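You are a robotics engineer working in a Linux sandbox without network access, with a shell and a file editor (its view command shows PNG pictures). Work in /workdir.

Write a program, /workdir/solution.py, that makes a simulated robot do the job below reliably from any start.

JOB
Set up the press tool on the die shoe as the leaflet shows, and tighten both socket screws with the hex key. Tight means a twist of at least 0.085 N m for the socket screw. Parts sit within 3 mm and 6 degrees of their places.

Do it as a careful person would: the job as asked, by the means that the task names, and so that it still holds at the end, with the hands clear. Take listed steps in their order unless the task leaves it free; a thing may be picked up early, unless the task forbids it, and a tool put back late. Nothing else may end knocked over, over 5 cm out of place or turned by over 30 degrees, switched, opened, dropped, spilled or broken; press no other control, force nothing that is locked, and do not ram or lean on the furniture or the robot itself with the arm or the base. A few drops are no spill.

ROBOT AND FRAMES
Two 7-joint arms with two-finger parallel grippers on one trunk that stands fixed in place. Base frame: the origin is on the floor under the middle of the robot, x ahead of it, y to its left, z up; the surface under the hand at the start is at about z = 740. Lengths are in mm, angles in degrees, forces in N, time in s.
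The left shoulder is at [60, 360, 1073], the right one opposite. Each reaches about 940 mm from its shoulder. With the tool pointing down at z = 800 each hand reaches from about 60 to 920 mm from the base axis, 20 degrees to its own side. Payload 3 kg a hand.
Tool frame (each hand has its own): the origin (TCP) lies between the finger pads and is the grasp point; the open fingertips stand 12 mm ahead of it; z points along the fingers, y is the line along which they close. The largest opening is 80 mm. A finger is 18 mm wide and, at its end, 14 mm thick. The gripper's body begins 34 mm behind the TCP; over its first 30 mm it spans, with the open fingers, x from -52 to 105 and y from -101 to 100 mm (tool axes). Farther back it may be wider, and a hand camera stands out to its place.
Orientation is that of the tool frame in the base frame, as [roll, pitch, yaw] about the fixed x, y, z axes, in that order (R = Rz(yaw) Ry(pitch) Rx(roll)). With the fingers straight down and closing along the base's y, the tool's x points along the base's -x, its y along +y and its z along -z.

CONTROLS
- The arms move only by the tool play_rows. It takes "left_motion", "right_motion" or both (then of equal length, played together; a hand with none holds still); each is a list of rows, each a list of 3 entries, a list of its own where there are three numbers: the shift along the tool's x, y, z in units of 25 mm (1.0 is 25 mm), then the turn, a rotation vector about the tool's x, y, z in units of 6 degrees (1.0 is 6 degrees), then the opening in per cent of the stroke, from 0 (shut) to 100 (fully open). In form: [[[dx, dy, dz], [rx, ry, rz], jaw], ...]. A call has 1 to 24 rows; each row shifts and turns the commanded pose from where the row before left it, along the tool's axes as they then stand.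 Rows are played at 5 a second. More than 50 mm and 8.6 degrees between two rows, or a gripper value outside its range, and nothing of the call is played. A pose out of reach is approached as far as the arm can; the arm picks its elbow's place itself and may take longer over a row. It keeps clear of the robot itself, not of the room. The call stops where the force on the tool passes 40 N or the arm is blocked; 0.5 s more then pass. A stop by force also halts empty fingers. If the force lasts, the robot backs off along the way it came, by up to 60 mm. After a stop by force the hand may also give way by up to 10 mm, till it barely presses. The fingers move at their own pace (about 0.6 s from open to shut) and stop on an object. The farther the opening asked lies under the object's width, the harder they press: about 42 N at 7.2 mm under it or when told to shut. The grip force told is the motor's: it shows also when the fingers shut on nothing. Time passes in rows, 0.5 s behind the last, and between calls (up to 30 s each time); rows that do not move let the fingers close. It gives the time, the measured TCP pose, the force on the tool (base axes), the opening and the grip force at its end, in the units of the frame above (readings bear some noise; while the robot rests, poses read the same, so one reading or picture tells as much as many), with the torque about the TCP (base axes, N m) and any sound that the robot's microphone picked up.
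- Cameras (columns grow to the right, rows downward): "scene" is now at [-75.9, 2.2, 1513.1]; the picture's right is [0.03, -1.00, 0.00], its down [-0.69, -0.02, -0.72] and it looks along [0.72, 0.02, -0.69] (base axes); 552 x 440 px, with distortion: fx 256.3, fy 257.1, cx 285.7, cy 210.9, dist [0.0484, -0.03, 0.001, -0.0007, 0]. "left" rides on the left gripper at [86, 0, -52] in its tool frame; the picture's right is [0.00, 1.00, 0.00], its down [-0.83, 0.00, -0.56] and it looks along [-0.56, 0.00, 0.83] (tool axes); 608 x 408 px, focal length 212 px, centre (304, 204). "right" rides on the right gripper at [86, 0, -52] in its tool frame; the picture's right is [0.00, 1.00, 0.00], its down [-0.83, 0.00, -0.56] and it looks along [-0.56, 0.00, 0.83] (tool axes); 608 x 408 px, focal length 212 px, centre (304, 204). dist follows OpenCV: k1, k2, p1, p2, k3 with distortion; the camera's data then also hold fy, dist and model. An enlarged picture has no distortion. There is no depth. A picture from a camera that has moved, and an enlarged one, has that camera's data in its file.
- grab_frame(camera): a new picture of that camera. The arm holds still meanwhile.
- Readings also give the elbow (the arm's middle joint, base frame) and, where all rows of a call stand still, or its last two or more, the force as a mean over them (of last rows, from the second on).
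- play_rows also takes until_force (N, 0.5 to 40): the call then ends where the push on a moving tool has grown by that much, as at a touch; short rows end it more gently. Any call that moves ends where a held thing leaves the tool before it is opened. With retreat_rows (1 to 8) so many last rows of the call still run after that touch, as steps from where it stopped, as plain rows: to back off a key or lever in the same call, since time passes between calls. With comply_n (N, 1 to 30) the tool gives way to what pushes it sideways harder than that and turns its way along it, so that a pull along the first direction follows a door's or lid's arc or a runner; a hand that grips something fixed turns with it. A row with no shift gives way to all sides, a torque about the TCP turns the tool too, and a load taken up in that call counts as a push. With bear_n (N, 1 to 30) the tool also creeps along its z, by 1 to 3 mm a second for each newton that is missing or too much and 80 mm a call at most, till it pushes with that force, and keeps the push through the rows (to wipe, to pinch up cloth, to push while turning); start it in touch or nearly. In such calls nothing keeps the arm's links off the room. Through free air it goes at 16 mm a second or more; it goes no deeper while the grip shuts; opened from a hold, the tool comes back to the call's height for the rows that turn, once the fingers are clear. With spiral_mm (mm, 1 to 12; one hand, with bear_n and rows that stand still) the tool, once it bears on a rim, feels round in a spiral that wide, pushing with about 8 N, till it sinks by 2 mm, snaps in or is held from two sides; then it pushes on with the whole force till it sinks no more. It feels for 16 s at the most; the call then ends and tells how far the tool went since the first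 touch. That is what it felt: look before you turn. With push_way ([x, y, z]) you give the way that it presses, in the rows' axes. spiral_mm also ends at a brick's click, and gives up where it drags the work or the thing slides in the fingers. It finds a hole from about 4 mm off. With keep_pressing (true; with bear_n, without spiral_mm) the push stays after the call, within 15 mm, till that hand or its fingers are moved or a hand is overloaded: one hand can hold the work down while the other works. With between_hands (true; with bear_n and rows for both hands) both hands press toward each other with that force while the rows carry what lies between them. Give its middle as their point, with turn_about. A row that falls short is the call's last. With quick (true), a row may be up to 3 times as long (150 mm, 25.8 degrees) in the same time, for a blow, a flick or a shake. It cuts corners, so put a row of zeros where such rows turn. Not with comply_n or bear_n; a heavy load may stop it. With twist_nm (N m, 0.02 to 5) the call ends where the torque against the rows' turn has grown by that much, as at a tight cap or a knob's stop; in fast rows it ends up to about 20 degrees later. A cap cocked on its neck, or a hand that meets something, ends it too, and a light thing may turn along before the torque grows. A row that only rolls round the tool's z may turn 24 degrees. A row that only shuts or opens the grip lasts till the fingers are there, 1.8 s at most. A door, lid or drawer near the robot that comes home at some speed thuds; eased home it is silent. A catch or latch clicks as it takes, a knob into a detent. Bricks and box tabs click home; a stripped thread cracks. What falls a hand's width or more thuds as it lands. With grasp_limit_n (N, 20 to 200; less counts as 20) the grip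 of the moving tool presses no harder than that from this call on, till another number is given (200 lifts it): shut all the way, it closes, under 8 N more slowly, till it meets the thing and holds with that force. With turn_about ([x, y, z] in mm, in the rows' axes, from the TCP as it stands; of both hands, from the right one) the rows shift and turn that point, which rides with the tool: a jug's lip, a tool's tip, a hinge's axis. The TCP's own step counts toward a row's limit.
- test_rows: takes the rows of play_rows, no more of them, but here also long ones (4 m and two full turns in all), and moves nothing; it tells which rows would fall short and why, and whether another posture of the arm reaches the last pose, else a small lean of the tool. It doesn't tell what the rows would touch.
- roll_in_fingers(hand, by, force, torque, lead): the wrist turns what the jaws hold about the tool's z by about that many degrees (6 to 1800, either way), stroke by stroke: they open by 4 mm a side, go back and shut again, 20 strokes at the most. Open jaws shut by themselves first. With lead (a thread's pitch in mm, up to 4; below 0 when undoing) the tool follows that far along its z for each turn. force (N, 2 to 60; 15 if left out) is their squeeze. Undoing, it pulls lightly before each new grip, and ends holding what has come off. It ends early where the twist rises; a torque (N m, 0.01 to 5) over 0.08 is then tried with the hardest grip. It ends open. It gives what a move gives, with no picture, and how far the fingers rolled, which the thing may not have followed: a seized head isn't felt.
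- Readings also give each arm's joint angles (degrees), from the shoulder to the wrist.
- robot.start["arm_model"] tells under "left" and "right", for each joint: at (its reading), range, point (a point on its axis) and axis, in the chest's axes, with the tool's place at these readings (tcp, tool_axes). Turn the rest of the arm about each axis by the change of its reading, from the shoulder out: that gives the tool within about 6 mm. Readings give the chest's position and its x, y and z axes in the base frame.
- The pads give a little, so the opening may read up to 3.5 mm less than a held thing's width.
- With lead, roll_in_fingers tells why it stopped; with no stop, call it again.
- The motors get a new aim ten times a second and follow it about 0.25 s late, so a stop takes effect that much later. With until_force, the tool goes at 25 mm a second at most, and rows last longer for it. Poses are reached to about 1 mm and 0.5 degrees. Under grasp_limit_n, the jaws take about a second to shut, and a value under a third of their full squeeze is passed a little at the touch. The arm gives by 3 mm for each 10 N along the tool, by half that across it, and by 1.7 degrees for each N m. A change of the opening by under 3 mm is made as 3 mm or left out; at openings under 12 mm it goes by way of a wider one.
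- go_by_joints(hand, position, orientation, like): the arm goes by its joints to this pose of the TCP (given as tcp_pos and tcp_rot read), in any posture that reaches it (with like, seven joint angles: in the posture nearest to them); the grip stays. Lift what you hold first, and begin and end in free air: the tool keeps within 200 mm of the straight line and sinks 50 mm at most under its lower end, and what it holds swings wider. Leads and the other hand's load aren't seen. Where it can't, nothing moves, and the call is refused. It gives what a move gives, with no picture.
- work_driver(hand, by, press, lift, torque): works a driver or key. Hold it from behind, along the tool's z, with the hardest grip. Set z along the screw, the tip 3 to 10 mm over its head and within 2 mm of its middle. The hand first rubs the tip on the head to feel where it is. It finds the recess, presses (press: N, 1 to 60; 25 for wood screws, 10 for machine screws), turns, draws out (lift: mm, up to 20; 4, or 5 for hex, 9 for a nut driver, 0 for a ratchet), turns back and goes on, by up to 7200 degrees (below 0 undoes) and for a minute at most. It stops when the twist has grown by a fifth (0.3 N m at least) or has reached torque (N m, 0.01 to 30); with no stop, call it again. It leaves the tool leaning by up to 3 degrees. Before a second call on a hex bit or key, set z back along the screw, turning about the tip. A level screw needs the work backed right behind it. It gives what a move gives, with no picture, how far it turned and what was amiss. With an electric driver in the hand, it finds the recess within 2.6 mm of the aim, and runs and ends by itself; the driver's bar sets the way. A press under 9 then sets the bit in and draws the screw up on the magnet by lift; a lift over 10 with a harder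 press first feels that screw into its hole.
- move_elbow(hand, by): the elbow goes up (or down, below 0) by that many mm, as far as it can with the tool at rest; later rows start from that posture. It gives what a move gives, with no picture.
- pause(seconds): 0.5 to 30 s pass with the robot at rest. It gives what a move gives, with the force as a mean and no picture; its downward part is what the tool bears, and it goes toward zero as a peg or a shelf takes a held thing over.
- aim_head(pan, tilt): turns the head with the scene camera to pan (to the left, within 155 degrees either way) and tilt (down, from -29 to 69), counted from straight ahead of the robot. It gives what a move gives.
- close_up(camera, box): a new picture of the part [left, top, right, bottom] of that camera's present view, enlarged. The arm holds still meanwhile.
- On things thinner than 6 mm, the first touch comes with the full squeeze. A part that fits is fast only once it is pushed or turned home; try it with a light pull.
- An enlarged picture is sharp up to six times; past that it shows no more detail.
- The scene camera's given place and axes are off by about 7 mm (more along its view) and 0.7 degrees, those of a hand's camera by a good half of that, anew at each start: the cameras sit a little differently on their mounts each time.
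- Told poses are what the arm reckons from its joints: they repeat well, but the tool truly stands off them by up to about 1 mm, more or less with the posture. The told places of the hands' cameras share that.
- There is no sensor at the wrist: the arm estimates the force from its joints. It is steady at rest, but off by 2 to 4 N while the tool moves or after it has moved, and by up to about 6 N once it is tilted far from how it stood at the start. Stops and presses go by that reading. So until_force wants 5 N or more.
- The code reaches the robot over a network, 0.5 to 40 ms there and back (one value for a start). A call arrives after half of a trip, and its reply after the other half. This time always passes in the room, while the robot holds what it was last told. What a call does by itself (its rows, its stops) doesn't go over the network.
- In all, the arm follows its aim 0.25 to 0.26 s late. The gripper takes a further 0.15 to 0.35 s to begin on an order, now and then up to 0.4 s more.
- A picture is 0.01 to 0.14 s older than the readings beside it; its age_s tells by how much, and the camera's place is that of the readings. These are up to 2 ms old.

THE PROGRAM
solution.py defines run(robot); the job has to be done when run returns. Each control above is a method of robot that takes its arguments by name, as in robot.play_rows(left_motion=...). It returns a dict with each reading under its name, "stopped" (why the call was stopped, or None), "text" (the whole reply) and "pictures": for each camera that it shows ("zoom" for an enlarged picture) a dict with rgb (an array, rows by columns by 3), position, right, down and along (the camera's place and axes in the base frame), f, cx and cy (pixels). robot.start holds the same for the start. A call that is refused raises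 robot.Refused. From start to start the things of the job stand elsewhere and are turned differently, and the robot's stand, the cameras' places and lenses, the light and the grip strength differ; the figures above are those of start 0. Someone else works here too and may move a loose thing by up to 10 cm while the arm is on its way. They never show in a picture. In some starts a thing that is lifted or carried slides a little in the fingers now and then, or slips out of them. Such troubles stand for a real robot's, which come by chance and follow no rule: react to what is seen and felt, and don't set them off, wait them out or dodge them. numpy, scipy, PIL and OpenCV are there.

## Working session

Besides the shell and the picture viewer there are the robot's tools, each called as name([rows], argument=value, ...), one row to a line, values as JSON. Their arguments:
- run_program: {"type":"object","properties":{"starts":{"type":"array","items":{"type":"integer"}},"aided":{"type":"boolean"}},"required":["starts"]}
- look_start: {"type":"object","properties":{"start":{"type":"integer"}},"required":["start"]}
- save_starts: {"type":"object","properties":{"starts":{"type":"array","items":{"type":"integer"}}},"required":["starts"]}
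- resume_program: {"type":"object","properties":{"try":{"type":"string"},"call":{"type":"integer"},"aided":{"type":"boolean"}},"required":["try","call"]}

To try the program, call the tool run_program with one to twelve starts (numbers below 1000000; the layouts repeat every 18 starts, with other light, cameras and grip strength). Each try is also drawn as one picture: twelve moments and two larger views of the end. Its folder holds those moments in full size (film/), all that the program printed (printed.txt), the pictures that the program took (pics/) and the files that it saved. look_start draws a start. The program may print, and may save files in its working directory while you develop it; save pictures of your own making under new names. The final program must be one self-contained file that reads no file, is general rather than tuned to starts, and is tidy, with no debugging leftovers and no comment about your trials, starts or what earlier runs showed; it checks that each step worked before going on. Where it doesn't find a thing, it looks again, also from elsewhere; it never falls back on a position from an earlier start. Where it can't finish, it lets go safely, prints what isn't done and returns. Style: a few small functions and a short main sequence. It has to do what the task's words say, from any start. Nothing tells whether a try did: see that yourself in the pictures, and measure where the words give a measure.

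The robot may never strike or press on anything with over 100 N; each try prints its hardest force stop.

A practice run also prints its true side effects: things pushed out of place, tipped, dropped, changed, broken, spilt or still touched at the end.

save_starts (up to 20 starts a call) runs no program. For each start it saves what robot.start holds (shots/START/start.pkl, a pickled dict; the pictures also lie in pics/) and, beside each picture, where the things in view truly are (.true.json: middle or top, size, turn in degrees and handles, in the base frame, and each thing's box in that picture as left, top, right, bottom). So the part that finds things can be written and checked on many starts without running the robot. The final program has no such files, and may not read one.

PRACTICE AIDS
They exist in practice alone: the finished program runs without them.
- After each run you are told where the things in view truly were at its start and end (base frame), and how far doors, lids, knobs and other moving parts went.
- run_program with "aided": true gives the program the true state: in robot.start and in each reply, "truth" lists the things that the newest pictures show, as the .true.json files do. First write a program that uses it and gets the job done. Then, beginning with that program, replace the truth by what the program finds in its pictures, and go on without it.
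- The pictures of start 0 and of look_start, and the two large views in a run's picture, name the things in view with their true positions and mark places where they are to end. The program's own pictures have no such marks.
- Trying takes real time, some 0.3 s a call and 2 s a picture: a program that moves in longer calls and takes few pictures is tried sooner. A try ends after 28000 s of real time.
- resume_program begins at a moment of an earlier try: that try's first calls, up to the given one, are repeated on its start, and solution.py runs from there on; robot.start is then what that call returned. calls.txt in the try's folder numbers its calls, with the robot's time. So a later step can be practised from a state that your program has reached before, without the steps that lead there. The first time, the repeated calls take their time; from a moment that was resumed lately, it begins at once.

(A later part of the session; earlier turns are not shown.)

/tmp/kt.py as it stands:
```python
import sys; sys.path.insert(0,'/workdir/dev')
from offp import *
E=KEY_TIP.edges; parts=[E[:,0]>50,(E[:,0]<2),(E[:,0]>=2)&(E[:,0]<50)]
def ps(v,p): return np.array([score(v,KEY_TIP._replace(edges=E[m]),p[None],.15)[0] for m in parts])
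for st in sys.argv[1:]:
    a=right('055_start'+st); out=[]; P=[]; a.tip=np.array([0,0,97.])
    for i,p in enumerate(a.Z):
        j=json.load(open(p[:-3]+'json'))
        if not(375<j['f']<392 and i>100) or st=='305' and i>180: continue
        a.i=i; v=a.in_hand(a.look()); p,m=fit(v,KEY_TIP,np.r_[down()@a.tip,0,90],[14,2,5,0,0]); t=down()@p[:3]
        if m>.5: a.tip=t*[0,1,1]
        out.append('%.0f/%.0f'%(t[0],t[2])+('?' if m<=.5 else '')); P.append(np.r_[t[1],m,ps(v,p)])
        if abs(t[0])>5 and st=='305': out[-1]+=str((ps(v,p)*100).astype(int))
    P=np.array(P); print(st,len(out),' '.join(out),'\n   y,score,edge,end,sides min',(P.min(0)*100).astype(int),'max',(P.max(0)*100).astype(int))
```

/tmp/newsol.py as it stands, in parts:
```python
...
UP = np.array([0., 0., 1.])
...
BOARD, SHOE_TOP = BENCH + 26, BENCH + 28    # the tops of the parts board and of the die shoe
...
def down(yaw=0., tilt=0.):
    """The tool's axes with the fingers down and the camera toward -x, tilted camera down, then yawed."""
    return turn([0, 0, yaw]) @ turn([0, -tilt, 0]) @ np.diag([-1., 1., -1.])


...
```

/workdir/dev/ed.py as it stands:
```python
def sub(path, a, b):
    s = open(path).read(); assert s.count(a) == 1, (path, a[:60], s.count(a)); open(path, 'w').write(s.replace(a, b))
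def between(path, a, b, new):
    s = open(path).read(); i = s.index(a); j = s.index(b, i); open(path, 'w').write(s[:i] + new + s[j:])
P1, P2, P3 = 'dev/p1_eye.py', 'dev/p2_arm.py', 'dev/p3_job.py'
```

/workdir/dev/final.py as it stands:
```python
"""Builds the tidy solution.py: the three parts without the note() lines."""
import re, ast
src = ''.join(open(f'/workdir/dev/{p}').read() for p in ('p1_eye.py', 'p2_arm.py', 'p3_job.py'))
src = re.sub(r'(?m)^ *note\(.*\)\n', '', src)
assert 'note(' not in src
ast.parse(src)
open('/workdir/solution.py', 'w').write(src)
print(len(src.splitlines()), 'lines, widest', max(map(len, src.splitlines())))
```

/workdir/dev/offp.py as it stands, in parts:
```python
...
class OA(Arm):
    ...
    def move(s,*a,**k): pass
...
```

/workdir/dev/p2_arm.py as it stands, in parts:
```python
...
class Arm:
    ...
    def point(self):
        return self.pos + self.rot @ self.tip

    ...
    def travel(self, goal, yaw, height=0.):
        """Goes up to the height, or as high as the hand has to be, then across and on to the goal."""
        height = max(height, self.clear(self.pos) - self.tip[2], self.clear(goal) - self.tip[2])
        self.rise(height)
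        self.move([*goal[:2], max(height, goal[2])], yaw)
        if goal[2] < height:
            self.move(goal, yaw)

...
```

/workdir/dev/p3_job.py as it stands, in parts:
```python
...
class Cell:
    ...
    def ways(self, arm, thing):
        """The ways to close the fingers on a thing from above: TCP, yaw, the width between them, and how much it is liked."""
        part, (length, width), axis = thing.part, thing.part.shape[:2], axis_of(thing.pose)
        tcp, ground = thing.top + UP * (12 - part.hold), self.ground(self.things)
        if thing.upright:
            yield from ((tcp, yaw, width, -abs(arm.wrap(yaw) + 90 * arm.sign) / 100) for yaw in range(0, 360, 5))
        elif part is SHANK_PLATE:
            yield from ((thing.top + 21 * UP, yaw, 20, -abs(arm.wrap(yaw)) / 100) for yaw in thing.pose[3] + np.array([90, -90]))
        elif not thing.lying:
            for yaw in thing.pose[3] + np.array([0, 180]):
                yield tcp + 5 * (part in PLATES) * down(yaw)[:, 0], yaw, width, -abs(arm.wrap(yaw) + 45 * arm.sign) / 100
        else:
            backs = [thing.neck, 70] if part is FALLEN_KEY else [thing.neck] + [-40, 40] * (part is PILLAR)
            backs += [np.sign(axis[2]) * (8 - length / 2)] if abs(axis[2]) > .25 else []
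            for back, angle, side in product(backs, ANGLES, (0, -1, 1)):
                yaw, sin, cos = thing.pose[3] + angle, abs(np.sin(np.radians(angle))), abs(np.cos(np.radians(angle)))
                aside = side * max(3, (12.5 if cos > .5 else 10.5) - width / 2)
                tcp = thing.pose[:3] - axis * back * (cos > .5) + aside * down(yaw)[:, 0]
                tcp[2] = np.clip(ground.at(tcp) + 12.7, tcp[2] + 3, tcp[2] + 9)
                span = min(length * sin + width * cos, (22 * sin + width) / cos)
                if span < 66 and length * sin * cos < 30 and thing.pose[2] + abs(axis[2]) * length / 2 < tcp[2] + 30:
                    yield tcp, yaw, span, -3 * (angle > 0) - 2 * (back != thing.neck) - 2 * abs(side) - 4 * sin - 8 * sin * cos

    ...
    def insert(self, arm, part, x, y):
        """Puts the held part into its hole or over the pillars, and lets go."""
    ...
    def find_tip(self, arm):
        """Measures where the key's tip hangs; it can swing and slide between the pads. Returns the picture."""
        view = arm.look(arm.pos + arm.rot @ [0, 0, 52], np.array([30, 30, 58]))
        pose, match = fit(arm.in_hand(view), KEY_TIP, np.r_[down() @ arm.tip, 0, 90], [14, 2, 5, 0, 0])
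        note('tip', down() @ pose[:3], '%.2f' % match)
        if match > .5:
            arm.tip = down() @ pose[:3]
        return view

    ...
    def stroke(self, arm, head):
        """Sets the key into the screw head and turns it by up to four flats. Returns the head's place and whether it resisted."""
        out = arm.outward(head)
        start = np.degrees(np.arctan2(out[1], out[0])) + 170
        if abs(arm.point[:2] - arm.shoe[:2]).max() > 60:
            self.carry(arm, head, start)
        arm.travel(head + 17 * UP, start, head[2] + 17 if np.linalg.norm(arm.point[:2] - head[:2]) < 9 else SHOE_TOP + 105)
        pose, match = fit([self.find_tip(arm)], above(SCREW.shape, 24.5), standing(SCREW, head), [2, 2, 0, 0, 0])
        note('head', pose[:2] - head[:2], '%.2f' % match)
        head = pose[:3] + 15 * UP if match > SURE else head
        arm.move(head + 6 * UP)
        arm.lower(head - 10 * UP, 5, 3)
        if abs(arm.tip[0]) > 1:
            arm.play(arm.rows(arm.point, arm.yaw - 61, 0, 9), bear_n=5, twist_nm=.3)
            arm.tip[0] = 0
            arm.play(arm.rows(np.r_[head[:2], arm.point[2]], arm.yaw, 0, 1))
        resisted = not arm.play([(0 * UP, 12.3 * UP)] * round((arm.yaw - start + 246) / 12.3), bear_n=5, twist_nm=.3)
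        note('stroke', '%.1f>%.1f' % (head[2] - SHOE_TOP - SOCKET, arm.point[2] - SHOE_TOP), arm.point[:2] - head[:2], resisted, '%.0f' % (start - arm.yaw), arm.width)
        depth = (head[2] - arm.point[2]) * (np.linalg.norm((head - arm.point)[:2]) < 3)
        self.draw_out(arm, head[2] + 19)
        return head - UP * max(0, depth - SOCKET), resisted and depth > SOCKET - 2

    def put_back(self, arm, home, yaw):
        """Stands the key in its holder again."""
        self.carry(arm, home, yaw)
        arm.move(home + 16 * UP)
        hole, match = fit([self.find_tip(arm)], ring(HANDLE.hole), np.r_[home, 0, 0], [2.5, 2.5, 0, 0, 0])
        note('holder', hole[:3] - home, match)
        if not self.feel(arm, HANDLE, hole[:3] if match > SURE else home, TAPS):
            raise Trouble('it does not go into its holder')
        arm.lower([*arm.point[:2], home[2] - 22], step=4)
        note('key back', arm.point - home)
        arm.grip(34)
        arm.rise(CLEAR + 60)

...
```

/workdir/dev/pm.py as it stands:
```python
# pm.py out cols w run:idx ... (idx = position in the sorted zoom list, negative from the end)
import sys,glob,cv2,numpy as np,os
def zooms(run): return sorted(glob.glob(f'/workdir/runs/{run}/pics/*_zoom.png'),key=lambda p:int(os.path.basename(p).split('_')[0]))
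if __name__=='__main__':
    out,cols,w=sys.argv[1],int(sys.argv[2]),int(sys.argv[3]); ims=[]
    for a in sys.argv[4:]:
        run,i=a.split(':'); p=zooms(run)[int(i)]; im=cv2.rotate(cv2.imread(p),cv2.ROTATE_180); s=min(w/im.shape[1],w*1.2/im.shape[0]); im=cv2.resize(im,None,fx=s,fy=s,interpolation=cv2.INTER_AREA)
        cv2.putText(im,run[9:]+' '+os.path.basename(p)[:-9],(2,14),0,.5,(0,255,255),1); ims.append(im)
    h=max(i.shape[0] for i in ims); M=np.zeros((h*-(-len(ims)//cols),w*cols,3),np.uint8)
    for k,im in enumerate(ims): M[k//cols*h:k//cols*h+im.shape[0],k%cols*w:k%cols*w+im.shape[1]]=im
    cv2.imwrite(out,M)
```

```bash
cd /workdir && python3 - <<'E'
import sys; sys.path.insert(0,'dev')
from ed import *
sub(P3,"if abs(axis[2]) > .25 else []","if abs(axis[2]) > .25 and part.shape.round else []")
sub(P3,'''        """Measures where the key's tip hangs; it can swing and slide between the pads. Returns the picture."""
''','''        """Measures where the key's tip hangs, as it can swing and slide between the pads. Returns the picture.
        The tip has to hang beside its hole: it doesn't show against a dark one."""
''')
sub(P3,"np.r_[down() @ arm.tip, 0, 90], [14, 2, 5, 0, 0])","np.r_[down() @ arm.tip * [1, 0, 1], 0, 90], [14, 1, 5, 0, 0])")
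sub(P3,"        if match > .5:\n            arm.tip = down() @ pose[:3]","        if match > .5 and abs(pose[1]) < 1.5:\n            arm.tip = down() @ pose[:3]")
sub(P3,"        arm.travel(head + 17 * UP, start, head[2] + 17 if np.linalg.norm(arm.point[:2] - head[:2]) < 9 else SHOE_TOP + 105)\n",
"""        beside = head + np.r_[(arm.shoe[:2] - head[:2]) / 4, 17]
        arm.travel(beside, start, beside[2] if np.linalg.norm(arm.point[:2] - head[:2]) < 9 else SHOE_TOP + 105)
""")
sub(P3,"        arm.move(home + 16 * UP)\n","        arm.move(home + 16 * UP + 10 * arm.rot[:, 1])\n")
E
cat dev/smoke.py | head -60
sed -i 's/if not(375<j\[.f.\]<392 and i>100)/if not(370<j["f"]<470 and i>len(a.Z)-36)/' /tmp/kt.py; for s in 300 301 302 303 304 309 312 316 317; do python3 /tmp/kt.py $s & done; wait
```

```text
import sys, importlib.util, numpy as np, pickle, cv2
from scipy.spatial.transform import Rotation as R
def load(src,name):
    p=f'/tmp/{name}.py'; open(p,'w').write(src+'\ndef note(*a): pass\n'); s=importlib.util.spec_from_file_location(name,p); m=importlib.util.module_from_spec(s); s.loader.exec_module(m); return m
old=load(''.join(open(f'/workdir/dev/bak/{sys.argv[1]}/{p}').read() for p in ('p1_eye.py','p2_arm.py','p3_job.py')),'oldsol'); new=load(open('/workdir/solution.py').read(),'newsol')
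L=pickle.load(open('/workdir/runs/053_start203/log.pkl','rb')); PIC=[d for d in L[:-1] if 'survey' in d['tag']]
class Fake:
    class Refused(Exception): pass
    def __init__(s): s.p={'left':np.array([560.,480,1030]),'right':np.array([600.,-260,1030])}; s.r={k:np.diag([-1.,1,-1]) for k in s.p}; s.log=[]; s.start=s.rep()
    def rep(s):
        d={'stopped':None}
        for k in s.p: d.update({k+'_tcp_pos':s.p[k].copy(),k+'_tcp_rot':R.from_matrix(s.r[k]).as_euler('xyz',degrees=True),k+'_gripper_width':30.,k+'_ft_torque':[0,0,0],k+'_joint angles':[0]*7})
        return d
    def play_rows(s,**kw):
        for k in s.p:
            for a,b,j in kw.get(k+'_motion',[]): s.p[k]=s.p[k]+s.r[k]@np.array(a)*25; s.r[k]=s.r[k]@R.from_rotvec(np.array(b)*6,degrees=True).as_matrix()
        s.log.append(np.r_[s.p['left'],s.p['right']]); return s.rep()
    def close_up(s,camera,box):
        d=PIC[9]; return {'pictures':{'zoom':dict(rgb=cv2.imdecode(d['rgb'],1),right=d['axes'][:,0],down=d['axes'][:,1],along=d['axes'][:,2],f=d['f'],cx=d['centre'][0],cy=d['centre'][1])}}
def go(m):
    f=Fake(); c=m.Cell(f); out=[]
    for a in c.arms: a.shoe=np.array([688,-30,768,90.])
    V=[m.View(cv2.imdecode(d['rgb'],1),d['pos'],d['axes'],d['f'],d['centre']) for d in PIC]
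    c.first_views={-30+y:V[:4] for y in (240,0,-235)}
    for part,pose in (m.PIN,[640,-150,744,10,0]),(m.STRIPPER,[600,100,742.5,70,0]),(m.PILLAR,[560,-100,746,50,0]),(m.FALLEN_KEY,[560,-60,748,130,2]):
        t=m.Thing(part,np.array(pose,float),.5)
        for fn in (lambda:c.drag(c.right,t),lambda:out.append(c.inspect(c.right,t,0,800).pose),lambda:out.append(c.buried(t)),lambda:c.take(c.right,t,c.grasps(c.right,t)),lambda:c.set_down(c.right,t),lambda:c.take(c.right,t,c.grasps(c.right,t)),lambda:t.lying and c.hand_over(c.right,t),c.let_go):
            try: fn()
            except m.Trouble as e: print(e,end='; ')
    c.built=[m.Thing(m.SCREW,np.array([688,-30+y,836,0,90.]),1.) for y in (41,-41)]
    out+=[t.pose for p in (m.HANDLE,m.PIN) for t in c.fallen(V[8:12],p,c.ground(),(np.array([650,-265.]),np.array([180,140])))]
    print(); return np.concatenate([np.ravel(x) for x in f.log+out])
a,b=go(old),go(new); print(a.shape,b.shape,a.shape==b.shape and abs(a-b).max())
new.run(Fake())
303 1 -0/98 
   y,score,edge,end,sides min [50 63 80 50 71] max [50 63 80 50 71]
316 23 -0/97 -0/97 1/97 1/96 1/96 1/97 1/96 1/96 1/96 0/96 0/96 1/96 1/96 2/95 1/95 0/96 0/95 1/95 1/94 0/95 0/96 1/94 -1/97 
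   y,score,edge,end,sides min [-43  54   0  40  71] max [62 68 80 59 85]
304 24 -0/97 -0/97 -0/98 0/97 0/97 0/97 0/97 1/97 1/97 1/96 1/96 0/97 0/97 1/96 1/96 1/96 1/97 1/96 1/96 1/97 1/97 1/96 -0/97 -1/97 
   y,score,edge,end,sides min [-39  60   0  46  57] max [38 68 86 58 79]
317 25 1/96 1/96 1/96 1/96 1/96 -0/96 -0/96 0/96 0/96 0/96 0/96 1/95 0/96 -1/95 -1/95 -1/95 0/94 -0/94 0/93 0/94 -0/94 0/94 -0/94 0/94 -3/98 
   y,score,edge,end,sides min [-11  50   0  44  55] max [16 64 71 58 81]
312 24 -0/97 -0/97 -0/97 1/96 1/96 0/97 0/96 0/96 0/96 0/96 1/95 1/95 1/95 1/95 1/95 1/95 1/95 0/96 0/96 0/95 0/95 1/95 1/95 -1/98 
   y,score,edge,end,sides min [ 6 61  0 47 67] max [45 73 90 62 81]
302 23 -1/97 -1/97 -1/97 -0/97 1/96 1/96 1/96 -0/97 -0/97 0/96 1/96 1/96 0/96 1/96 1/95 0/96 1/96 1/96 1/96 1/95 1/96 1/95 -1/98 
   y,score,edge,end,sides min [-22  57   0  42  61] max [40 67 88 59 76]
301 23 1/95 0/96 1/96 1/96 1/96 1/96 1/96 1/95 1/95 0/95 1/95 1/95 1/94 1/95 1/95 1/95 0/95 1/95 1/95 0/95 0/95 1/95 -0/96 
   y,score,edge,end,sides min [-19  62   0  48  71] max [33 69 83 59 84]
300 26 1/96 1/96 1/96 1/95 12/91 12/86? -3/96 0/95 0/96 1/95 1/95 1/95 1/95 1/95 1/95 1/95 1/95 1/94 1/94 3/94 12/90 -2/95 2/95 2/94 -0/95 -2/97 
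   y,score,edge,end,sides min [-47  48   0  34  24] max [210  66  89  60  78]
309 33 0/97? 0/97 0/97 0/97 0/97 0/97 0/97 0/97 -0/97 2/96 0/97 13/92 -5/97 1/96 2/96 3/96 2/96 14/91 13/86? -3/95 -2/95 13/91? 15/91? 1/95 3/95 1/95 2/95? 14/91 -4/95 -4/96 -2/95 -2/95 -3/98 
   y,score,edge,end,sides min [-187   45    0   36   19] max [157  63  73  61  82]
```

```bash
cd /workdir && python3 dev/final.py && python3 dev/smoke.py c12 2>&1 | tail -5 && mkdir -p dev/bak/c13 && cp dev/p[123]_*.py solution.py dev/bak/c13/ && diff dev/bak/c12/solution.py solution.py
```

```text
1142 lines, widest 130
  reply = self.robot.play_rows(**{self.side + '_motion': rows[i:i + 24]}, **options)
the gauge pin does not show in the right hand; the guide pillar does not show in the right hand; 
the gauge pin does not show in the right hand; the guide pillar does not show in the right hand; 
(964,) (964,) 0.0
Not finished: the die shoe is not in sight. Steps left: fit the small die button, fit the small die button, fit the large die button, fit the gauge pin, fit the gauge pin, fit the guide pillar, fit the guide pillar, fit the stripper plate, fit the die spring, fit the die spring, fit the punch plate, fit the small punch, fit the small punch, fit the large punch, fit the shank plate, fit the socket screw, fit the socket screw, tighten the screws.
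699c699
<             backs += [np.sign(axis[2]) * (8 - length / 2)] if abs(axis[2]) > .25 else []
---
>             backs += [np.sign(axis[2]) * (8 - length / 2)] if abs(axis[2]) > .25 and part.shape.round else []
1046c1046,1047
<         """Measures where the key's tip hangs; it can swing and slide between the pads. Returns the picture."""
---
>         """Measures where the key's tip hangs, as it can swing and slide between the pads. Returns the picture.
>         The tip has to hang beside its hole: it doesn't show against a dark one."""
1048,1049c1049,1050
<         pose, match = fit(arm.in_hand(view), KEY_TIP, np.r_[down() @ arm.tip, 0, 90], [14, 2, 5, 0, 0])
<         if match > .5:
---
>         pose, match = fit(arm.in_hand(view), KEY_TIP, np.r_[down() @ arm.tip * [1, 0, 1], 0, 90], [14, 1, 5, 0, 0])
>         if match > .5 and abs(pose[1]) < 1.5:
1075c1076,1077
<         arm.travel(head + 17 * UP, start, head[2] + 17 if np.linalg.norm(arm.point[:2] - head[:2]) < 9 else SHOE_TOP + 105)
---
>         beside = head + np.r_[(arm.shoe[:2] - head[:2]) / 4, 17]
>         arm.travel(beside, start, beside[2] if np.linalg.norm(arm.point[:2] - head[:2]) < 9 else SHOE_TOP + 105)
1092c1094
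<         arm.move(home + 16 * UP)
---
>         arm.move(home + 16 * UP + 10 * arm.rot[:, 1])
```

run_program(starts=[400,401,402,403,404,405,408,413,414,415,416,417], aided=false)

```text
start 400: the program ran to its end; ended at 2083 s after 1167 calls; force stops 1, the hardest at 40 N; side effects: none; picture: runs/056_start400/film.png
truly, at the start (base frame, mm): large die button middle [444.0, -333.0, 778.0], turned -13.0 degrees; large punch middle [511.0, -358.0, 771.0], turned -90.0 degrees; small die button middle [584.0, -241.0, 778.0], turned 180.0 degrees; small punch middle [511.0, -248.0, 771.0], turned -90.0 degrees; small die button middle [550.0, -386.0, 778.0], turned -50.0 degrees; small punch middle [511.0, -303.0, 771.0], turned -90.0 degrees; guide pillar middle [667.0, -303.0, 800.0], turned -90.0 degrees; gauge pin middle [433.0, -413.0, 764.0], turned -90.0 degrees; die spring middle [630.0, -267.0, 781.0], turned 94.0 degrees; guide pillar middle [667.0, -358.0, 800.0], turned -90.0 degrees; gauge pin middle [511.0, -413.0, 764.0], turned -90.0 degrees; die spring middle [622.0, -361.0, 781.0], turned 95.0 degrees; stripper plate middle [553.0, 160.0, 764.0], turned -90.0 degrees; punch plate middle [468.0, 160.0, 767.0], turned -90.0 degrees; shank plate middle [638.0, 160.0, 778.0], turned -90.0 degrees; socket screw middle [589.0, -358.0, 766.0], turned -90.0 degrees
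truly, at the end (base frame, mm): large die button middle [588.0, -80.0, 766.0], turned -15.0 degrees; large punch middle [588.0, -80.0, 806.0], turned -88.0 degrees; small die button middle [588.0, -106.0, 766.0], turned 128.0 degrees; small punch middle [587.0, -106.0, 806.0], turned -90.0 degrees; small die button middle [588.0, -54.0, 766.0], turned -60.0 degrees; small punch middle [589.0, -54.0, 806.0], turned -87.0 degrees; guide pillar middle [589.0, -22.0, 800.0], turned -79.0 degrees; die spring middle [587.0, -138.0, 798.0], turned 92.0 degrees; guide pillar middle [587.0, -138.0, 800.0], turned -101.0 degrees; gauge pin middle [628.0, -125.0, 773.0], turned 172.0 degrees; die spring middle [589.0, -22.0, 798.0], turned 94.0 degrees; stripper plate middle [588.0, -80.0, 781.0], turned -91.0 degrees; punch plate middle [588.0, -80.0, 818.0], turned -92.0 degrees; shank plate middle [588.0, -80.0, 848.0], turned -92.0 degrees; socket screw middle [589.0, -39.0, 830.0], turned 168.0 degrees; socket screw middle [587.0, -121.0, 830.0], turned -146.0 degrees
guide pillar: the guide pillar does not go in; looking again
small punch: the small punch does not go in; looking again
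The press tool is set up and both screws are tight.

start 401: the program ran to its end; ended at 1624 s after 929 calls; force stops 0; side effects: none; picture: runs/056_start401/film.png
truly, at the start (base frame, mm): large die button middle [716.0, -260.0, 778.0], turned 93.0 degrees; large punch middle [611.0, -308.0, 771.0], turned -90.0 degrees; small die button middle [646.0, -354.0, 778.0], turned 31.0 degrees; small punch middle [611.0, -198.0, 771.0], turned -90.0 degrees; small die button middle [565.0, -235.0, 778.0], turned 45.0 degrees; small punch middle [611.0, -253.0, 771.0], turned -90.0 degrees; guide pillar middle [767.0, -253.0, 800.0], turned -90.0 degrees; gauge pin middle [533.0, -363.0, 764.0], turned -90.0 degrees; die spring middle [755.0, -209.0, 781.0], turned -129.0 degrees; guide pillar middle [767.0, -308.0, 800.0], turned -90.0 degrees; gauge pin middle [611.0, -363.0, 764.0], turned -90.0 degrees; die spring middle [663.0, -207.0, 781.0], turned 84.0 degrees; stripper plate middle [653.0, 210.0, 764.0], turned -90.0 degrees; punch plate middle [568.0, 210.0, 767.0], turned -90.0 degrees; shank plate middle [738.0, 210.0, 778.0], turned -90.0 degrees; socket screw middle [689.0, -308.0, 766.0], turned -90.0 degrees
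truly, at the end (base frame, mm): large die button middle [688.0, -30.0, 766.0], turned 14.0 degrees; large punch middle [689.0, -29.0, 806.0], turned -92.0 degrees; small die button middle [688.0, -3.0, 766.0], turned 14.0 degrees; small punch middle [688.0, -55.0, 806.0], turned -91.0 degrees; small die button middle [688.0, -56.0, 766.0], turned 45.0 degrees; small punch middle [689.0, -3.0, 806.0], turned -90.0 degrees; guide pillar middle [689.0, 29.0, 800.0], turned -82.0 degrees; die spring middle [688.0, -87.0, 798.0], turned -131.0 degrees; guide pillar middle [687.0, -87.0, 800.0], turned -89.0 degrees; die spring middle [689.0, 29.0, 798.0], turned 80.0 degrees; stripper plate middle [688.0, -29.0, 780.0], turned -90.0 degrees; punch plate middle [688.0, -29.0, 818.0], turned -91.0 degrees; shank plate middle [688.0, -29.0, 848.0], turned -91.0 degrees; socket screw middle [689.0, 12.0, 830.0], turned -174.0 degrees; socket screw middle [688.0, -70.0, 830.0], turned -174.0 degrees; wing nut middle [593.0, 445.0, 762.0], turned -90.0 degrees
large punch: the large punch does not go in; looking again
The press tool is set up and both screws are tight.

start 402: the program ran to its end; ended at 1651 s after 917 calls; force stops 0; side effects: none; picture: runs/056_start402/film.png
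truly, at the start (base frame, mm): large die button middle [589.0, -265.0, 778.0], turned -166.0 degrees; large punch middle [661.0, -258.0, 771.0], turned -90.0 degrees; small die button middle [782.0, -163.0, 778.0], turned -42.0 degrees; small punch middle [661.0, -148.0, 771.0], turned -90.0 degrees; small die button middle [620.0, -214.0, 778.0], turned -34.0 degrees; small punch middle [661.0, -203.0, 771.0], turned -90.0 degrees; guide pillar middle [817.0, -203.0, 800.0], turned -90.0 degrees; gauge pin middle [583.0, -313.0, 764.0], turned -90.0 degrees; die spring middle [730.0, -223.0, 781.0], turned 96.0 degrees; guide pillar middle [817.0, -258.0, 800.0], turned -90.0 degrees; gauge pin middle [661.0, -313.0, 764.0], turned -90.0 degrees; die spring middle [587.0, -158.0, 781.0], turned -75.0 degrees; stripper plate middle [703.0, 260.0, 764.0], turned -90.0 degrees; punch plate middle [618.0, 260.0, 767.0], turned -90.0 degrees; shank plate middle [788.0, 260.0, 778.0], turned -90.0 degrees; socket screw middle [739.0, -258.0, 766.0], turned -90.0 degrees
truly, at the end (base frame, mm): large die button middle [738.0, 20.0, 766.0], turned -166.0 degrees; large punch middle [738.0, 20.0, 806.0], turned -91.0 degrees; small die button middle [738.0, -6.0, 766.0], turned -43.0 degrees; small punch middle [737.0, -6.0, 806.0], turned -92.0 degrees; small die button middle [738.0, 46.0, 766.0], turned -44.0 degrees; small punch middle [739.0, 46.0, 806.0], turned -62.0 degrees; guide pillar middle [739.0, 78.0, 800.0], turned -87.0 degrees; gauge pin middle [778.0, 65.0, 773.0], turned -101.0 degrees; die spring middle [738.0, 78.0, 798.0], turned 100.0 degrees; guide pillar middle [737.0, -38.0, 800.0], turned -89.0 degrees; gauge pin middle [778.0, -25.0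, 773.0], turned -173.0 degrees; die spring middle [738.0, -38.0, 798.0], turned -69.0 degrees; stripper plate middle [738.0, 20.0, 780.0], turned -91.0 degrees; punch plate middle [738.0, 21.0, 818.0], turned -91.0 degrees; shank plate middle [738.0, 20.0, 848.0], turned -91.0 degrees; socket screw middle [737.0, -20.0, 830.0], turned -180.0 degrees
gauge pin: it slipped out of the fingers; looking again
die spring: it slipped out of the fingers; looking again
The press tool is set up and both screws are tight.

start 403: the program ran to its end; ended at 1427 s after 786 calls; force stops 0; side effects: none; picture: runs/056_start403/film.png
truly, at the start (base frame, mm): large die button middle [768.0, -167.0, 778.0], turned -31.0 degrees; large punch middle [661.0, -258.0, 771.0], turned -90.0 degrees; small die button middle [699.0, -179.0, 778.0], turned -143.0 degrees; small punch middle [661.0, -148.0, 771.0], turned -90.0 degrees; small die button middle [587.0, -152.0, 778.0], turned -56.0 degrees; small punch middle [661.0, -203.0, 771.0], turned -90.0 degrees; guide pillar middle [817.0, -203.0, 800.0], turned -90.0 degrees; gauge pin middle [583.0, -313.0, 764.0], turned -90.0 degrees; die spring middle [775.0, -269.0, 781.0], turned 18.0 degrees; guide pillar middle [817.0, -258.0, 800.0], turned -90.0 degrees; gauge pin middle [661.0, -313.0, 764.0], turned -90.0 degrees; die spring middle [845.0, -130.0, 781.0], turned -32.0 degrees; stripper plate middle [703.0, 260.0, 764.0], turned -90.0 degrees; punch plate middle [618.0, 260.0, 767.0], turned -90.0 degrees; shank plate middle [788.0, 260.0, 778.0], turned -90.0 degrees; socket screw middle [739.0, -258.0, 766.0], turned -90.0 degrees
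truly, at the end (base frame, mm): large die button middle [738.0, 20.0, 766.0], turned -37.0 degrees; large punch middle [739.0, 21.0, 806.0], turned -91.0 degrees; small die button middle [738.0, 46.0, 766.0], turned -142.0 degrees; small punch middle [739.0, -5.0, 806.0], turned -79.0 degrees; small die button middle [738.0, -6.0, 766.0], turned -56.0 degrees; small punch middle [738.0, 47.0, 806.0], turned -90.0 degrees; guide pillar middle [739.0, -37.0, 800.0], turned -90.0 degrees; gauge pin middle [778.0, -25.0, 773.0], turned -180.0 degrees; die spring middle [739.0, -37.0, 798.0], turned 20.0 degrees; guide pillar middle [738.0, 78.0, 800.0], turned -91.0 degrees; gauge pin middle [778.0, 65.0, 773.0], turned -90.0 degrees; die spring middle [738.0, 78.0, 798.0], turned 55.0 degrees; stripper plate middle [738.0, 20.0, 781.0], turned -90.0 degrees; punch plate middle [738.0, 21.0, 818.0], turned -89.0 degrees; shank plate middle [738.0, 21.0, 848.0], turned -89.0 degrees; socket screw middle [739.0, -20.0, 836.0], turned -90.0 degrees
small punch: it slipped out of the fingers; looking again
large punch: it slipped out of the fingers; looking again
socket screw: it slipped out of the fingers; looking again
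hex key: it slipped out of the fingers; trying again
Not finished: the hex key is not in sight. Steps left: tighten the screws.

start 404: the program ran to its end; ended at 1942 s after 996 calls; force stops 0; side effects: none; picture: runs/056_start404/film.png
truly, at the start (base frame, mm): large die button middle [679.0, -222.0, 778.0], turned 167.0 degrees; large punch middle [611.0, -258.0, 771.0], turned -90.0 degrees; small die button middle [570.0, -200.0, 778.0], turned 40.0 degrees; small punch middle [611.0, -148.0, 771.0], turned -90.0 degrees; small die button middle [532.0, -156.0, 778.0], turned 143.0 degrees; small punch middle [611.0, -203.0, 771.0], turned -90.0 degrees; guide pillar middle [767.0, -203.0, 800.0], turned -90.0 degrees; gauge pin middle [533.0, -313.0, 764.0], turned -90.0 degrees; die spring middle [668.0, -173.0, 781.0], turned 178.0 degrees; guide pillar middle [767.0, -258.0, 800.0], turned -90.0 degrees; gauge pin middle [611.0, -313.0, 764.0], turned -90.0 degrees; die spring middle [536.0, -267.0, 781.0], turned 140.0 degrees; stripper plate middle [653.0, 260.0, 764.0], turned -90.0 degrees; punch plate middle [568.0, 260.0, 767.0], turned -90.0 degrees; shank plate middle [738.0, 260.0, 778.0], turned -90.0 degrees; socket screw middle [689.0, -258.0, 766.0], turned -90.0 degrees
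truly, at the end (base frame, mm): large die button middle [688.0, 20.0, 766.0], turned -108.0 degrees; large punch middle [688.0, 21.0, 806.0], turned -108.0 degrees; small die button middle [688.0, 46.0, 766.0], turned -90.0 degrees; small punch middle [687.0, -5.0, 806.0], turned -109.0 degrees; small die button middle [688.0, -6.0, 766.0], turned -41.0 degrees; small punch middle [688.0, 47.0, 806.0], turned -131.0 degrees; guide pillar middle [689.0, 79.0, 800.0], turned -79.0 degrees; die spring middle [689.0, 79.0, 798.0], turned 179.0 degrees; guide pillar middle [687.0, -37.0, 800.0], turned -101.0 degrees; gauge pin middle [728.0, 65.0, 773.0], turned 151.0 degrees; die spring middle [687.0, -37.0, 798.0], turned 143.0 degrees; stripper plate middle [688.0, 21.0, 780.0], turned -91.0 degrees; punch plate middle [688.0, 21.0, 818.0], turned -91.0 degrees; shank plate middle [688.0, 21.0, 848.0], turned -92.0 degrees; socket screw middle [689.0, 62.0, 830.0], turned -117.0 degrees; socket screw middle [687.0, -20.0, 830.0], turned 125.0 degrees
small die button: it slipped out of the fingers; looking again
small die button: it slipped out of the fingers; looking again
stripper plate: it slipped out of the fingers; looking again
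stripper plate: the fingers meet something beside the stripper plate; looking again
The press tool is set up and both screws are tight.

start 405: the program ran to its end; ended at 1531 s after 893 calls; force stops 0; side effects: none; picture: runs/056_start405/film.png
truly, at the start (base frame, mm): large die button middle [469.0, -263.0, 778.0], turned 180.0 degrees; large punch middle [561.0, -358.0, 771.0], turned -90.0 degrees; small die button middle [658.0, -258.0, 778.0], turned 126.0 degrees; small punch middle [561.0, -248.0, 771.0], turned -90.0 degrees; small die button middle [515.0, -280.0, 778.0], turned -20.0 degrees; small punch middle [561.0, -303.0, 771.0], turned -90.0 degrees; guide pillar middle [717.0, -303.0, 800.0], turned -90.0 degrees; gauge pin middle [483.0, -413.0, 764.0], turned -90.0 degrees; die spring middle [657.0, -298.0, 781.0], turned -169.0 degrees; guide pillar middle [717.0, -358.0, 800.0], turned -90.0 degrees; gauge pin middle [561.0, -413.0, 764.0], turned -90.0 degrees; die spring middle [499.0, -367.0, 781.0], turned -168.0 degrees; stripper plate middle [603.0, 160.0, 764.0], turned -90.0 degrees; punch plate middle [518.0, 160.0, 767.0], turned -90.0 degrees; shank plate middle [688.0, 160.0, 778.0], turned -90.0 degrees; socket screw middle [639.0, -358.0, 766.0], turned -90.0 degrees
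truly, at the end (base frame, mm): large die button middle [638.0, -80.0, 766.0], turned 180.0 degrees; large punch middle [638.0, -79.0, 806.0], turned -91.0 degrees; small die button middle [638.0, -54.0, 766.0], turned 127.0 degrees; small punch middle [638.0, -54.0, 806.0], turned -91.0 degrees; small die button middle [638.0, -106.0, 766.0], turned -18.0 degrees; small punch middle [637.0, -106.0, 806.0], turned -91.0 degrees; guide pillar middle [637.0, -138.0, 800.0], turned -89.0 degrees; die spring middle [639.0, -21.0, 798.0], turned -168.0 degrees; guide pillar middle [639.0, -22.0, 800.0], turned -89.0 degrees; gauge pin middle [678.0, -125.0, 773.0], turned -179.0 degrees; die spring middle [638.0, -137.0, 798.0], turned -168.0 degrees; stripper plate middle [638.0, -80.0, 780.0], turned -90.0 degrees; punch plate middle [638.0, -80.0, 818.0], turned -91.0 degrees; shank plate middle [638.0, -79.0, 848.0], turned -91.0 degrees; socket screw middle [637.0, -121.0, 830.0], turned -140.0 degrees; socket screw middle [639.0, -39.0, 830.0], turned 146.0 degrees
guide pillar: the guide pillar does not go in; looking again
The press tool is set up and both screws are tight.

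start 408: the program ran to its end; ended at 1469 s after 840 calls; force stops 0; side effects: none; picture: runs/056_start408/film.png
truly, at the start (base frame, mm): large die button middle [652.0, -233.0, 778.0], turned 47.0 degrees; large punch middle [611.0, -208.0, 771.0], turned -90.0 degrees; small die button middle [571.0, -110.0, 778.0], turned 145.0 degrees; small punch middle [611.0, -98.0, 771.0], turned -90.0 degrees; small die button middle [651.0, -120.0, 778.0], turned -86.0 degrees; small punch middle [611.0, -153.0, 771.0], turned -90.0 degrees; guide pillar middle [767.0, -153.0, 800.0], turned -90.0 degrees; gauge pin middle [533.0, -263.0, 764.0], turned -90.0 degrees; die spring middle [711.0, -119.0, 781.0], turned -146.0 degrees; guide pillar middle [767.0, -208.0, 800.0], turned -90.0 degrees; gauge pin middle [611.0, -263.0, 764.0], turned -90.0 degrees; die spring middle [650.0, -160.0, 781.0], turned -83.0 degrees; stripper plate middle [653.0, 310.0, 764.0], turned -90.0 degrees; punch plate middle [568.0, 310.0, 767.0], turned -90.0 degrees; shank plate middle [738.0, 310.0, 778.0], turned -90.0 degrees; socket screw middle [689.0, -208.0, 766.0], turned -90.0 degrees
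truly, at the end (base frame, mm): large die button middle [688.0, 70.0, 766.0], turned 39.0 degrees; large punch middle [688.0, 71.0, 806.0], turned -92.0 degrees; small die button middle [688.0, 44.0, 766.0], turned 162.0 degrees; small punch middle [688.0, 45.0, 806.0], turned -91.0 degrees; small die button middle [688.0, 96.0, 766.0], turned -85.0 degrees; small punch middle [688.0, 97.0, 806.0], turned -92.0 degrees; guide pillar middle [687.0, 13.0, 800.0], turned -89.0 degrees; gauge pin middle [728.0, 115.0, 773.0], turned -91.0 degrees; die spring middle [688.0, 12.0, 798.0], turned -145.0 degrees; guide pillar middle [689.0, 129.0, 800.0], turned -89.0 degrees; gauge pin middle [728.0, 25.0, 773.0], turned 179.0 degrees; die spring middle [689.0, 129.0, 798.0], turned -113.0 degrees; stripper plate middle [688.0, 71.0, 780.0], turned -90.0 degrees; punch plate middle [688.0, 71.0, 818.0], turned -91.0 degrees; shank plate middle [688.0, 71.0, 848.0], turned -91.0 degrees; socket screw middle [687.0, 30.0, 830.0], turned -129.0 degrees
hex key: it does not go into its holder; trying again
The press tool is set up and both screws are tight.

start 413: the program ran to its end; ended at 2394 s after 1485 calls; force stops 0; side effects: none; picture: runs/056_start413/film.png
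truly, at the start (base frame, mm): large die button middle [605.0, -158.0, 778.0], turned -90.0 degrees; large punch middle [661.0, -208.0, 771.0], turned -90.0 degrees; small die button middle [699.0, -193.0, 778.0], turned 134.0 degrees; small punch middle [661.0, -98.0, 771.0], turned -90.0 degrees; small die button middle [763.0, -179.0, 778.0], turned -3.0 degrees; small punch middle [661.0, -153.0, 771.0], turned -90.0 degrees; guide pillar middle [817.0, -153.0, 800.0], turned -90.0 degrees; gauge pin middle [583.0, -263.0, 764.0], turned -90.0 degrees; die spring middle [792.0, -93.0, 781.0], turned 9.0 degrees; guide pillar middle [817.0, -208.0, 800.0], turned -90.0 degrees; gauge pin middle [661.0, -263.0, 764.0], turned -90.0 degrees; die spring middle [616.0, -112.0, 781.0], turned -175.0 degrees; stripper plate middle [703.0, 310.0, 764.0], turned -90.0 degrees; punch plate middle [618.0, 310.0, 767.0], turned -90.0 degrees; shank plate middle [788.0, 310.0, 778.0], turned -90.0 degrees; socket screw middle [739.0, -208.0, 766.0], turned -90.0 degrees
truly, at the end (base frame, mm): large die button middle [738.0, 70.0, 766.0], turned -89.0 degrees; large punch middle [738.0, 70.0, 806.0], turned -90.0 degrees; small die button middle [738.0, 96.0, 766.0], turned -166.0 degrees; small punch middle [737.0, 43.0, 806.0], turned -99.0 degrees; small die button middle [738.0, 44.0, 766.0], turned -81.0 degrees; small punch middle [739.0, 96.0, 806.0], turned -93.0 degrees; guide pillar middle [737.0, 12.0, 800.0], turned -79.0 degrees; gauge pin middle [778.0, 25.0, 773.0], turned 9.0 degrees; die spring middle [739.0, 128.0, 798.0], turned 22.0 degrees; guide pillar middle [739.0, 128.0, 800.0], turned -101.0 degrees; gauge pin middle [778.0, 115.0, 773.0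], turned -83.0 degrees; die spring middle [737.0, 12.0, 798.0], turned -180.0 degrees; stripper plate middle [738.0, 70.0, 780.0], turned -91.0 degrees; punch plate middle [738.0, 70.0, 818.0], turned -92.0 degrees; shank plate middle [738.0, 70.0, 848.0], turned -93.0 degrees; socket screw middle [739.0, 111.0, 830.0], turned 144.0 degrees
large punch: the large punch does not go in; looking again
socket screw: the socket screw does not go in; looking again
socket screw: the socket screw does not go in; looking again
socket screw: the socket screw does not go in; looking again
The press tool is set up and both screws are tight.

start 414: the program ran to its end; ended at 1469 s after 830 calls; force stops 0; side effects: none; picture: runs/056_start414/film.png
truly, at the start (base frame, mm): large die button middle [724.0, -150.0, 778.0], turned 85.0 degrees; large punch middle [611.0, -208.0, 771.0], turned -90.0 degrees; small die button middle [526.0, -164.0, 778.0], turned -114.0 degrees; small punch middle [611.0, -98.0, 771.0], turned -90.0 degrees; small die button middle [565.0, -189.0, 778.0], turned -142.0 degrees; small punch middle [611.0, -153.0, 771.0], turned -90.0 degrees; guide pillar middle [767.0, -153.0, 800.0], turned -90.0 degrees; gauge pin middle [533.0, -263.0, 764.0], turned -90.0 degrees; die spring middle [722.0, -85.0, 781.0], turned -91.0 degrees; guide pillar middle [767.0, -208.0, 800.0], turned -90.0 degrees; gauge pin middle [611.0, -263.0, 764.0], turned -90.0 degrees; die spring middle [659.0, -125.0, 781.0], turned -60.0 degrees; stripper plate middle [653.0, 310.0, 764.0], turned -90.0 degrees; punch plate middle [568.0, 310.0, 767.0], turned -90.0 degrees; shank plate middle [738.0, 310.0, 778.0], turned -90.0 degrees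; socket screw middle [689.0, -208.0, 766.0], turned -90.0 degrees
truly, at the end (base frame, mm): large die button middle [688.0, 70.0, 766.0], turned 23.0 degrees; large punch middle [688.0, 71.0, 806.0], turned -95.0 degrees; small die button middle [688.0, 96.0, 766.0], turned -106.0 degrees; small punch middle [688.0, 45.0, 806.0], turned -100.0 degrees; small die button middle [688.0, 44.0, 766.0], turned -135.0 degrees; small punch middle [688.0, 97.0, 806.0], turned -94.0 degrees; guide pillar middle [689.0, 129.0, 800.0], turned -91.0 degrees; die spring middle [689.0, 128.0, 798.0], turned -82.0 degrees; guide pillar middle [687.0, 13.0, 800.0], turned -100.0 degrees; die spring middle [688.0, 13.0, 798.0], turned -70.0 degrees; stripper plate middle [688.0, 71.0, 780.0], turned -90.0 degrees; punch plate middle [688.0, 71.0, 818.0], turned -91.0 degrees; shank plate middle [688.0, 71.0, 848.0], turned -91.0 degrees; socket screw middle [687.0, 30.0, 830.0], turned -167.0 degrees; socket screw middle [689.0, 112.0, 830.0], turned 173.0 degrees; spindle washer middle [538.0, 510.0, 763.0], turned -90.0 degrees
The press tool is set up and both screws are tight.

start 415: the program ran to its end; ended at 1451 s after 816 calls; force stops 0; side effects: none; picture: runs/056_start415/film.png
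truly, at the start (base frame, mm): large die button middle [703.0, -201.0, 778.0], turned -107.0 degrees; large punch middle [611.0, -258.0, 771.0], turned -90.0 degrees; small die button middle [659.0, -207.0, 778.0], turned 1.0 degrees; small punch middle [611.0, -148.0, 771.0], turned -90.0 degrees; small die button middle [520.0, -241.0, 778.0], turned -94.0 degrees; small punch middle [611.0, -203.0, 771.0], turned -90.0 degrees; guide pillar middle [767.0, -203.0, 800.0], turned -90.0 degrees; gauge pin middle [533.0, -313.0, 764.0], turned -90.0 degrees; die spring middle [543.0, -190.0, 781.0], turned -88.0 degrees; guide pillar middle [767.0, -258.0, 800.0], turned -90.0 degrees; gauge pin middle [611.0, -313.0, 764.0], turned -90.0 degrees; die spring middle [651.0, -282.0, 781.0], turned 3.0 degrees; stripper plate middle [653.0, 260.0, 764.0], turned -90.0 degrees; punch plate middle [568.0, 260.0, 767.0], turned -90.0 degrees; shank plate middle [738.0, 260.0, 778.0], turned -90.0 degrees; socket screw middle [689.0, -258.0, 766.0], turned -90.0 degrees
truly, at the end (base frame, mm): large die button middle [688.0, 20.0, 766.0], turned 18.0 degrees; large punch middle [688.0, 21.0, 806.0], turned -92.0 degrees; small die button middle [688.0, 46.0, 766.0], turned 46.0 degrees; small punch middle [688.0, -5.0, 806.0], turned -91.0 degrees; small die button middle [688.0, -6.0, 766.0], turned -95.0 degrees; small punch middle [689.0, 46.0, 806.0], turned -89.0 degrees; guide pillar middle [688.0, -38.0, 800.0], turned -93.0 degrees; gauge pin middle [728.0, 65.0, 773.0], turned -180.0 degrees; die spring middle [689.0, 78.0, 798.0], turned -67.0 degrees; guide pillar middle [689.0, 78.0, 800.0], turned -89.0 degrees; gauge pin middle [728.0, -25.0, 773.0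], turned -146.0 degrees; die spring middle [688.0, -37.0, 798.0], turned 32.0 degrees; stripper plate middle [688.0, 20.0, 780.0], turned -90.0 degrees; punch plate middle [688.0, 21.0, 818.0], turned -91.0 degrees; shank plate middle [689.0, 20.0, 848.0], turned -91.0 degrees; socket screw middle [689.0, 62.0, 830.0], turned 147.0 degrees
gauge pin: it slipped out of the fingers; looking again
die spring: it slipped out of the fingers; looking again
The press tool is set up and both screws are tight.

start 416: the program ran to its end; ended at 1487 s after 842 calls; force stops 0; side effects: none; picture: runs/056_start416/film.png
truly, at the start (base frame, mm): large die button middle [597.0, -157.0, 778.0], turned -66.0 degrees; large punch middle [661.0, -258.0, 771.0], turned -90.0 degrees; small die button middle [702.0, -276.0, 778.0], turned -172.0 degrees; small punch middle [661.0, -148.0, 771.0], turned -90.0 degrees; small die button middle [589.0, -236.0, 778.0], turned 174.0 degrees; small punch middle [661.0, -203.0, 771.0], turned -90.0 degrees; guide pillar middle [817.0, -203.0, 800.0], turned -90.0 degrees; gauge pin middle [583.0, -313.0, 764.0], turned -90.0 degrees; die spring middle [697.0, -157.0, 781.0], turned -97.0 degrees; guide pillar middle [817.0, -258.0, 800.0], turned -90.0 degrees; gauge pin middle [661.0, -313.0, 764.0], turned -90.0 degrees; die spring middle [702.0, -229.0, 781.0], turned 21.0 degrees; stripper plate middle [703.0, 260.0, 764.0], turned -90.0 degrees; punch plate middle [618.0, 260.0, 767.0], turned -90.0 degrees; shank plate middle [788.0, 260.0, 778.0], turned -90.0 degrees; socket screw middle [739.0, -258.0, 766.0], turned -90.0 degrees
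truly, at the end (base frame, mm): large die button middle [738.0, 20.0, 766.0], turned -66.0 degrees; large punch middle [738.0, 21.0, 806.0], turned -89.0 degrees; small die button middle [738.0, 46.0, 766.0], turned 177.0 degrees; small punch middle [737.0, -6.0, 806.0], turned -91.0 degrees; small die button middle [738.0, -6.0, 766.0], turned 172.0 degrees; small punch middle [738.0, 47.0, 806.0], turned -84.0 degrees; guide pillar middle [737.0, -38.0, 800.0], turned -88.0 degrees; gauge pin middle [778.0, -25.0, 773.0], turned 179.0 degrees; die spring middle [738.0, -38.0, 798.0], turned -123.0 degrees; guide pillar middle [739.0, 78.0, 800.0], turned -91.0 degrees; gauge pin middle [778.0, 65.0, 773.0], turned -89.0 degrees; die spring middle [739.0, 78.0, 798.0], turned 25.0 degrees; stripper plate middle [738.0, 20.0, 780.0], turned -91.0 degrees; punch plate middle [738.0, 21.0, 818.0], turned -91.0 degrees; shank plate middle [738.0, 20.0, 848.0], turned -91.0 degrees; socket screw middle [737.0, -20.0, 830.0], turned -142.0 degrees
The press tool is set up and both screws are tight.

start 417: the program ran to its end; ended at 1425 s after 820 calls; force stops 0; side effects: none; picture: runs/056_start417/film.png
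truly, at the start (base frame, mm): large die button middle [622.0, -315.0, 778.0], turned -25.0 degrees; large punch middle [661.0, -308.0, 771.0], turned -90.0 degrees; small die button middle [728.0, -195.0, 778.0], turned -3.0 degrees; small punch middle [661.0, -198.0, 771.0], turned -90.0 degrees; small die button middle [767.0, -230.0, 778.0], turned -115.0 degrees; small punch middle [661.0, -253.0, 771.0], turned -90.0 degrees; guide pillar middle [817.0, -253.0, 800.0], turned -90.0 degrees; gauge pin middle [583.0, -363.0, 764.0], turned -90.0 degrees; die spring middle [706.0, -268.0, 781.0], turned 18.0 degrees; guide pillar middle [817.0, -308.0, 800.0], turned -90.0 degrees; gauge pin middle [661.0, -363.0, 764.0], turned -90.0 degrees; die spring middle [778.0, -290.0, 781.0], turned -177.0 degrees; stripper plate middle [703.0, 210.0, 764.0], turned -90.0 degrees; punch plate middle [618.0, 210.0, 767.0], turned -90.0 degrees; shank plate middle [788.0, 210.0, 778.0], turned -90.0 degrees; socket screw middle [739.0, -308.0, 766.0], turned -90.0 degrees
truly, at the end (base frame, mm): large die button middle [738.0, -30.0, 766.0], turned 16.0 degrees; large punch middle [738.0, -29.0, 806.0], turned -91.0 degrees; small die button middle [738.0, -3.0, 766.0], turned -4.0 degrees; small punch middle [738.0, -55.0, 806.0], turned -91.0 degrees; small die button middle [738.0, -56.0, 766.0], turned -167.0 degrees; small punch middle [738.0, -3.0, 806.0], turned -91.0 degrees; guide pillar middle [738.0, -87.0, 800.0], turned -89.0 degrees; gauge pin middle [778.0, 15.0, 773.0], turned -177.0 degrees; die spring middle [739.0, 29.0, 798.0], turned 23.0 degrees; guide pillar middle [738.0, 28.0, 800.0], turned -86.0 degrees; gauge pin middle [778.0, -75.0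, 773.0], turned -179.0 degrees; die spring middle [738.0, -88.0, 798.0], turned -159.0 degrees; stripper plate middle [738.0, -30.0, 781.0], turned -90.0 degrees; punch plate middle [738.0, -30.0, 818.0], turned -91.0 degrees; shank plate middle [738.0, -29.0, 848.0], turned -91.0 degrees; socket screw middle [738.0, -71.0, 830.0], turned -129.0 degrees
The press tool is set up and both screws are tight.
```

```bash
cd /workdir && python3 dev/pm.py /tmp/m.png 4 450 $(for s in 400 401 402 404 405 408 413 414 415 416 417; do echo 056_start$s:-1; done)
```

```text
(no output)
```

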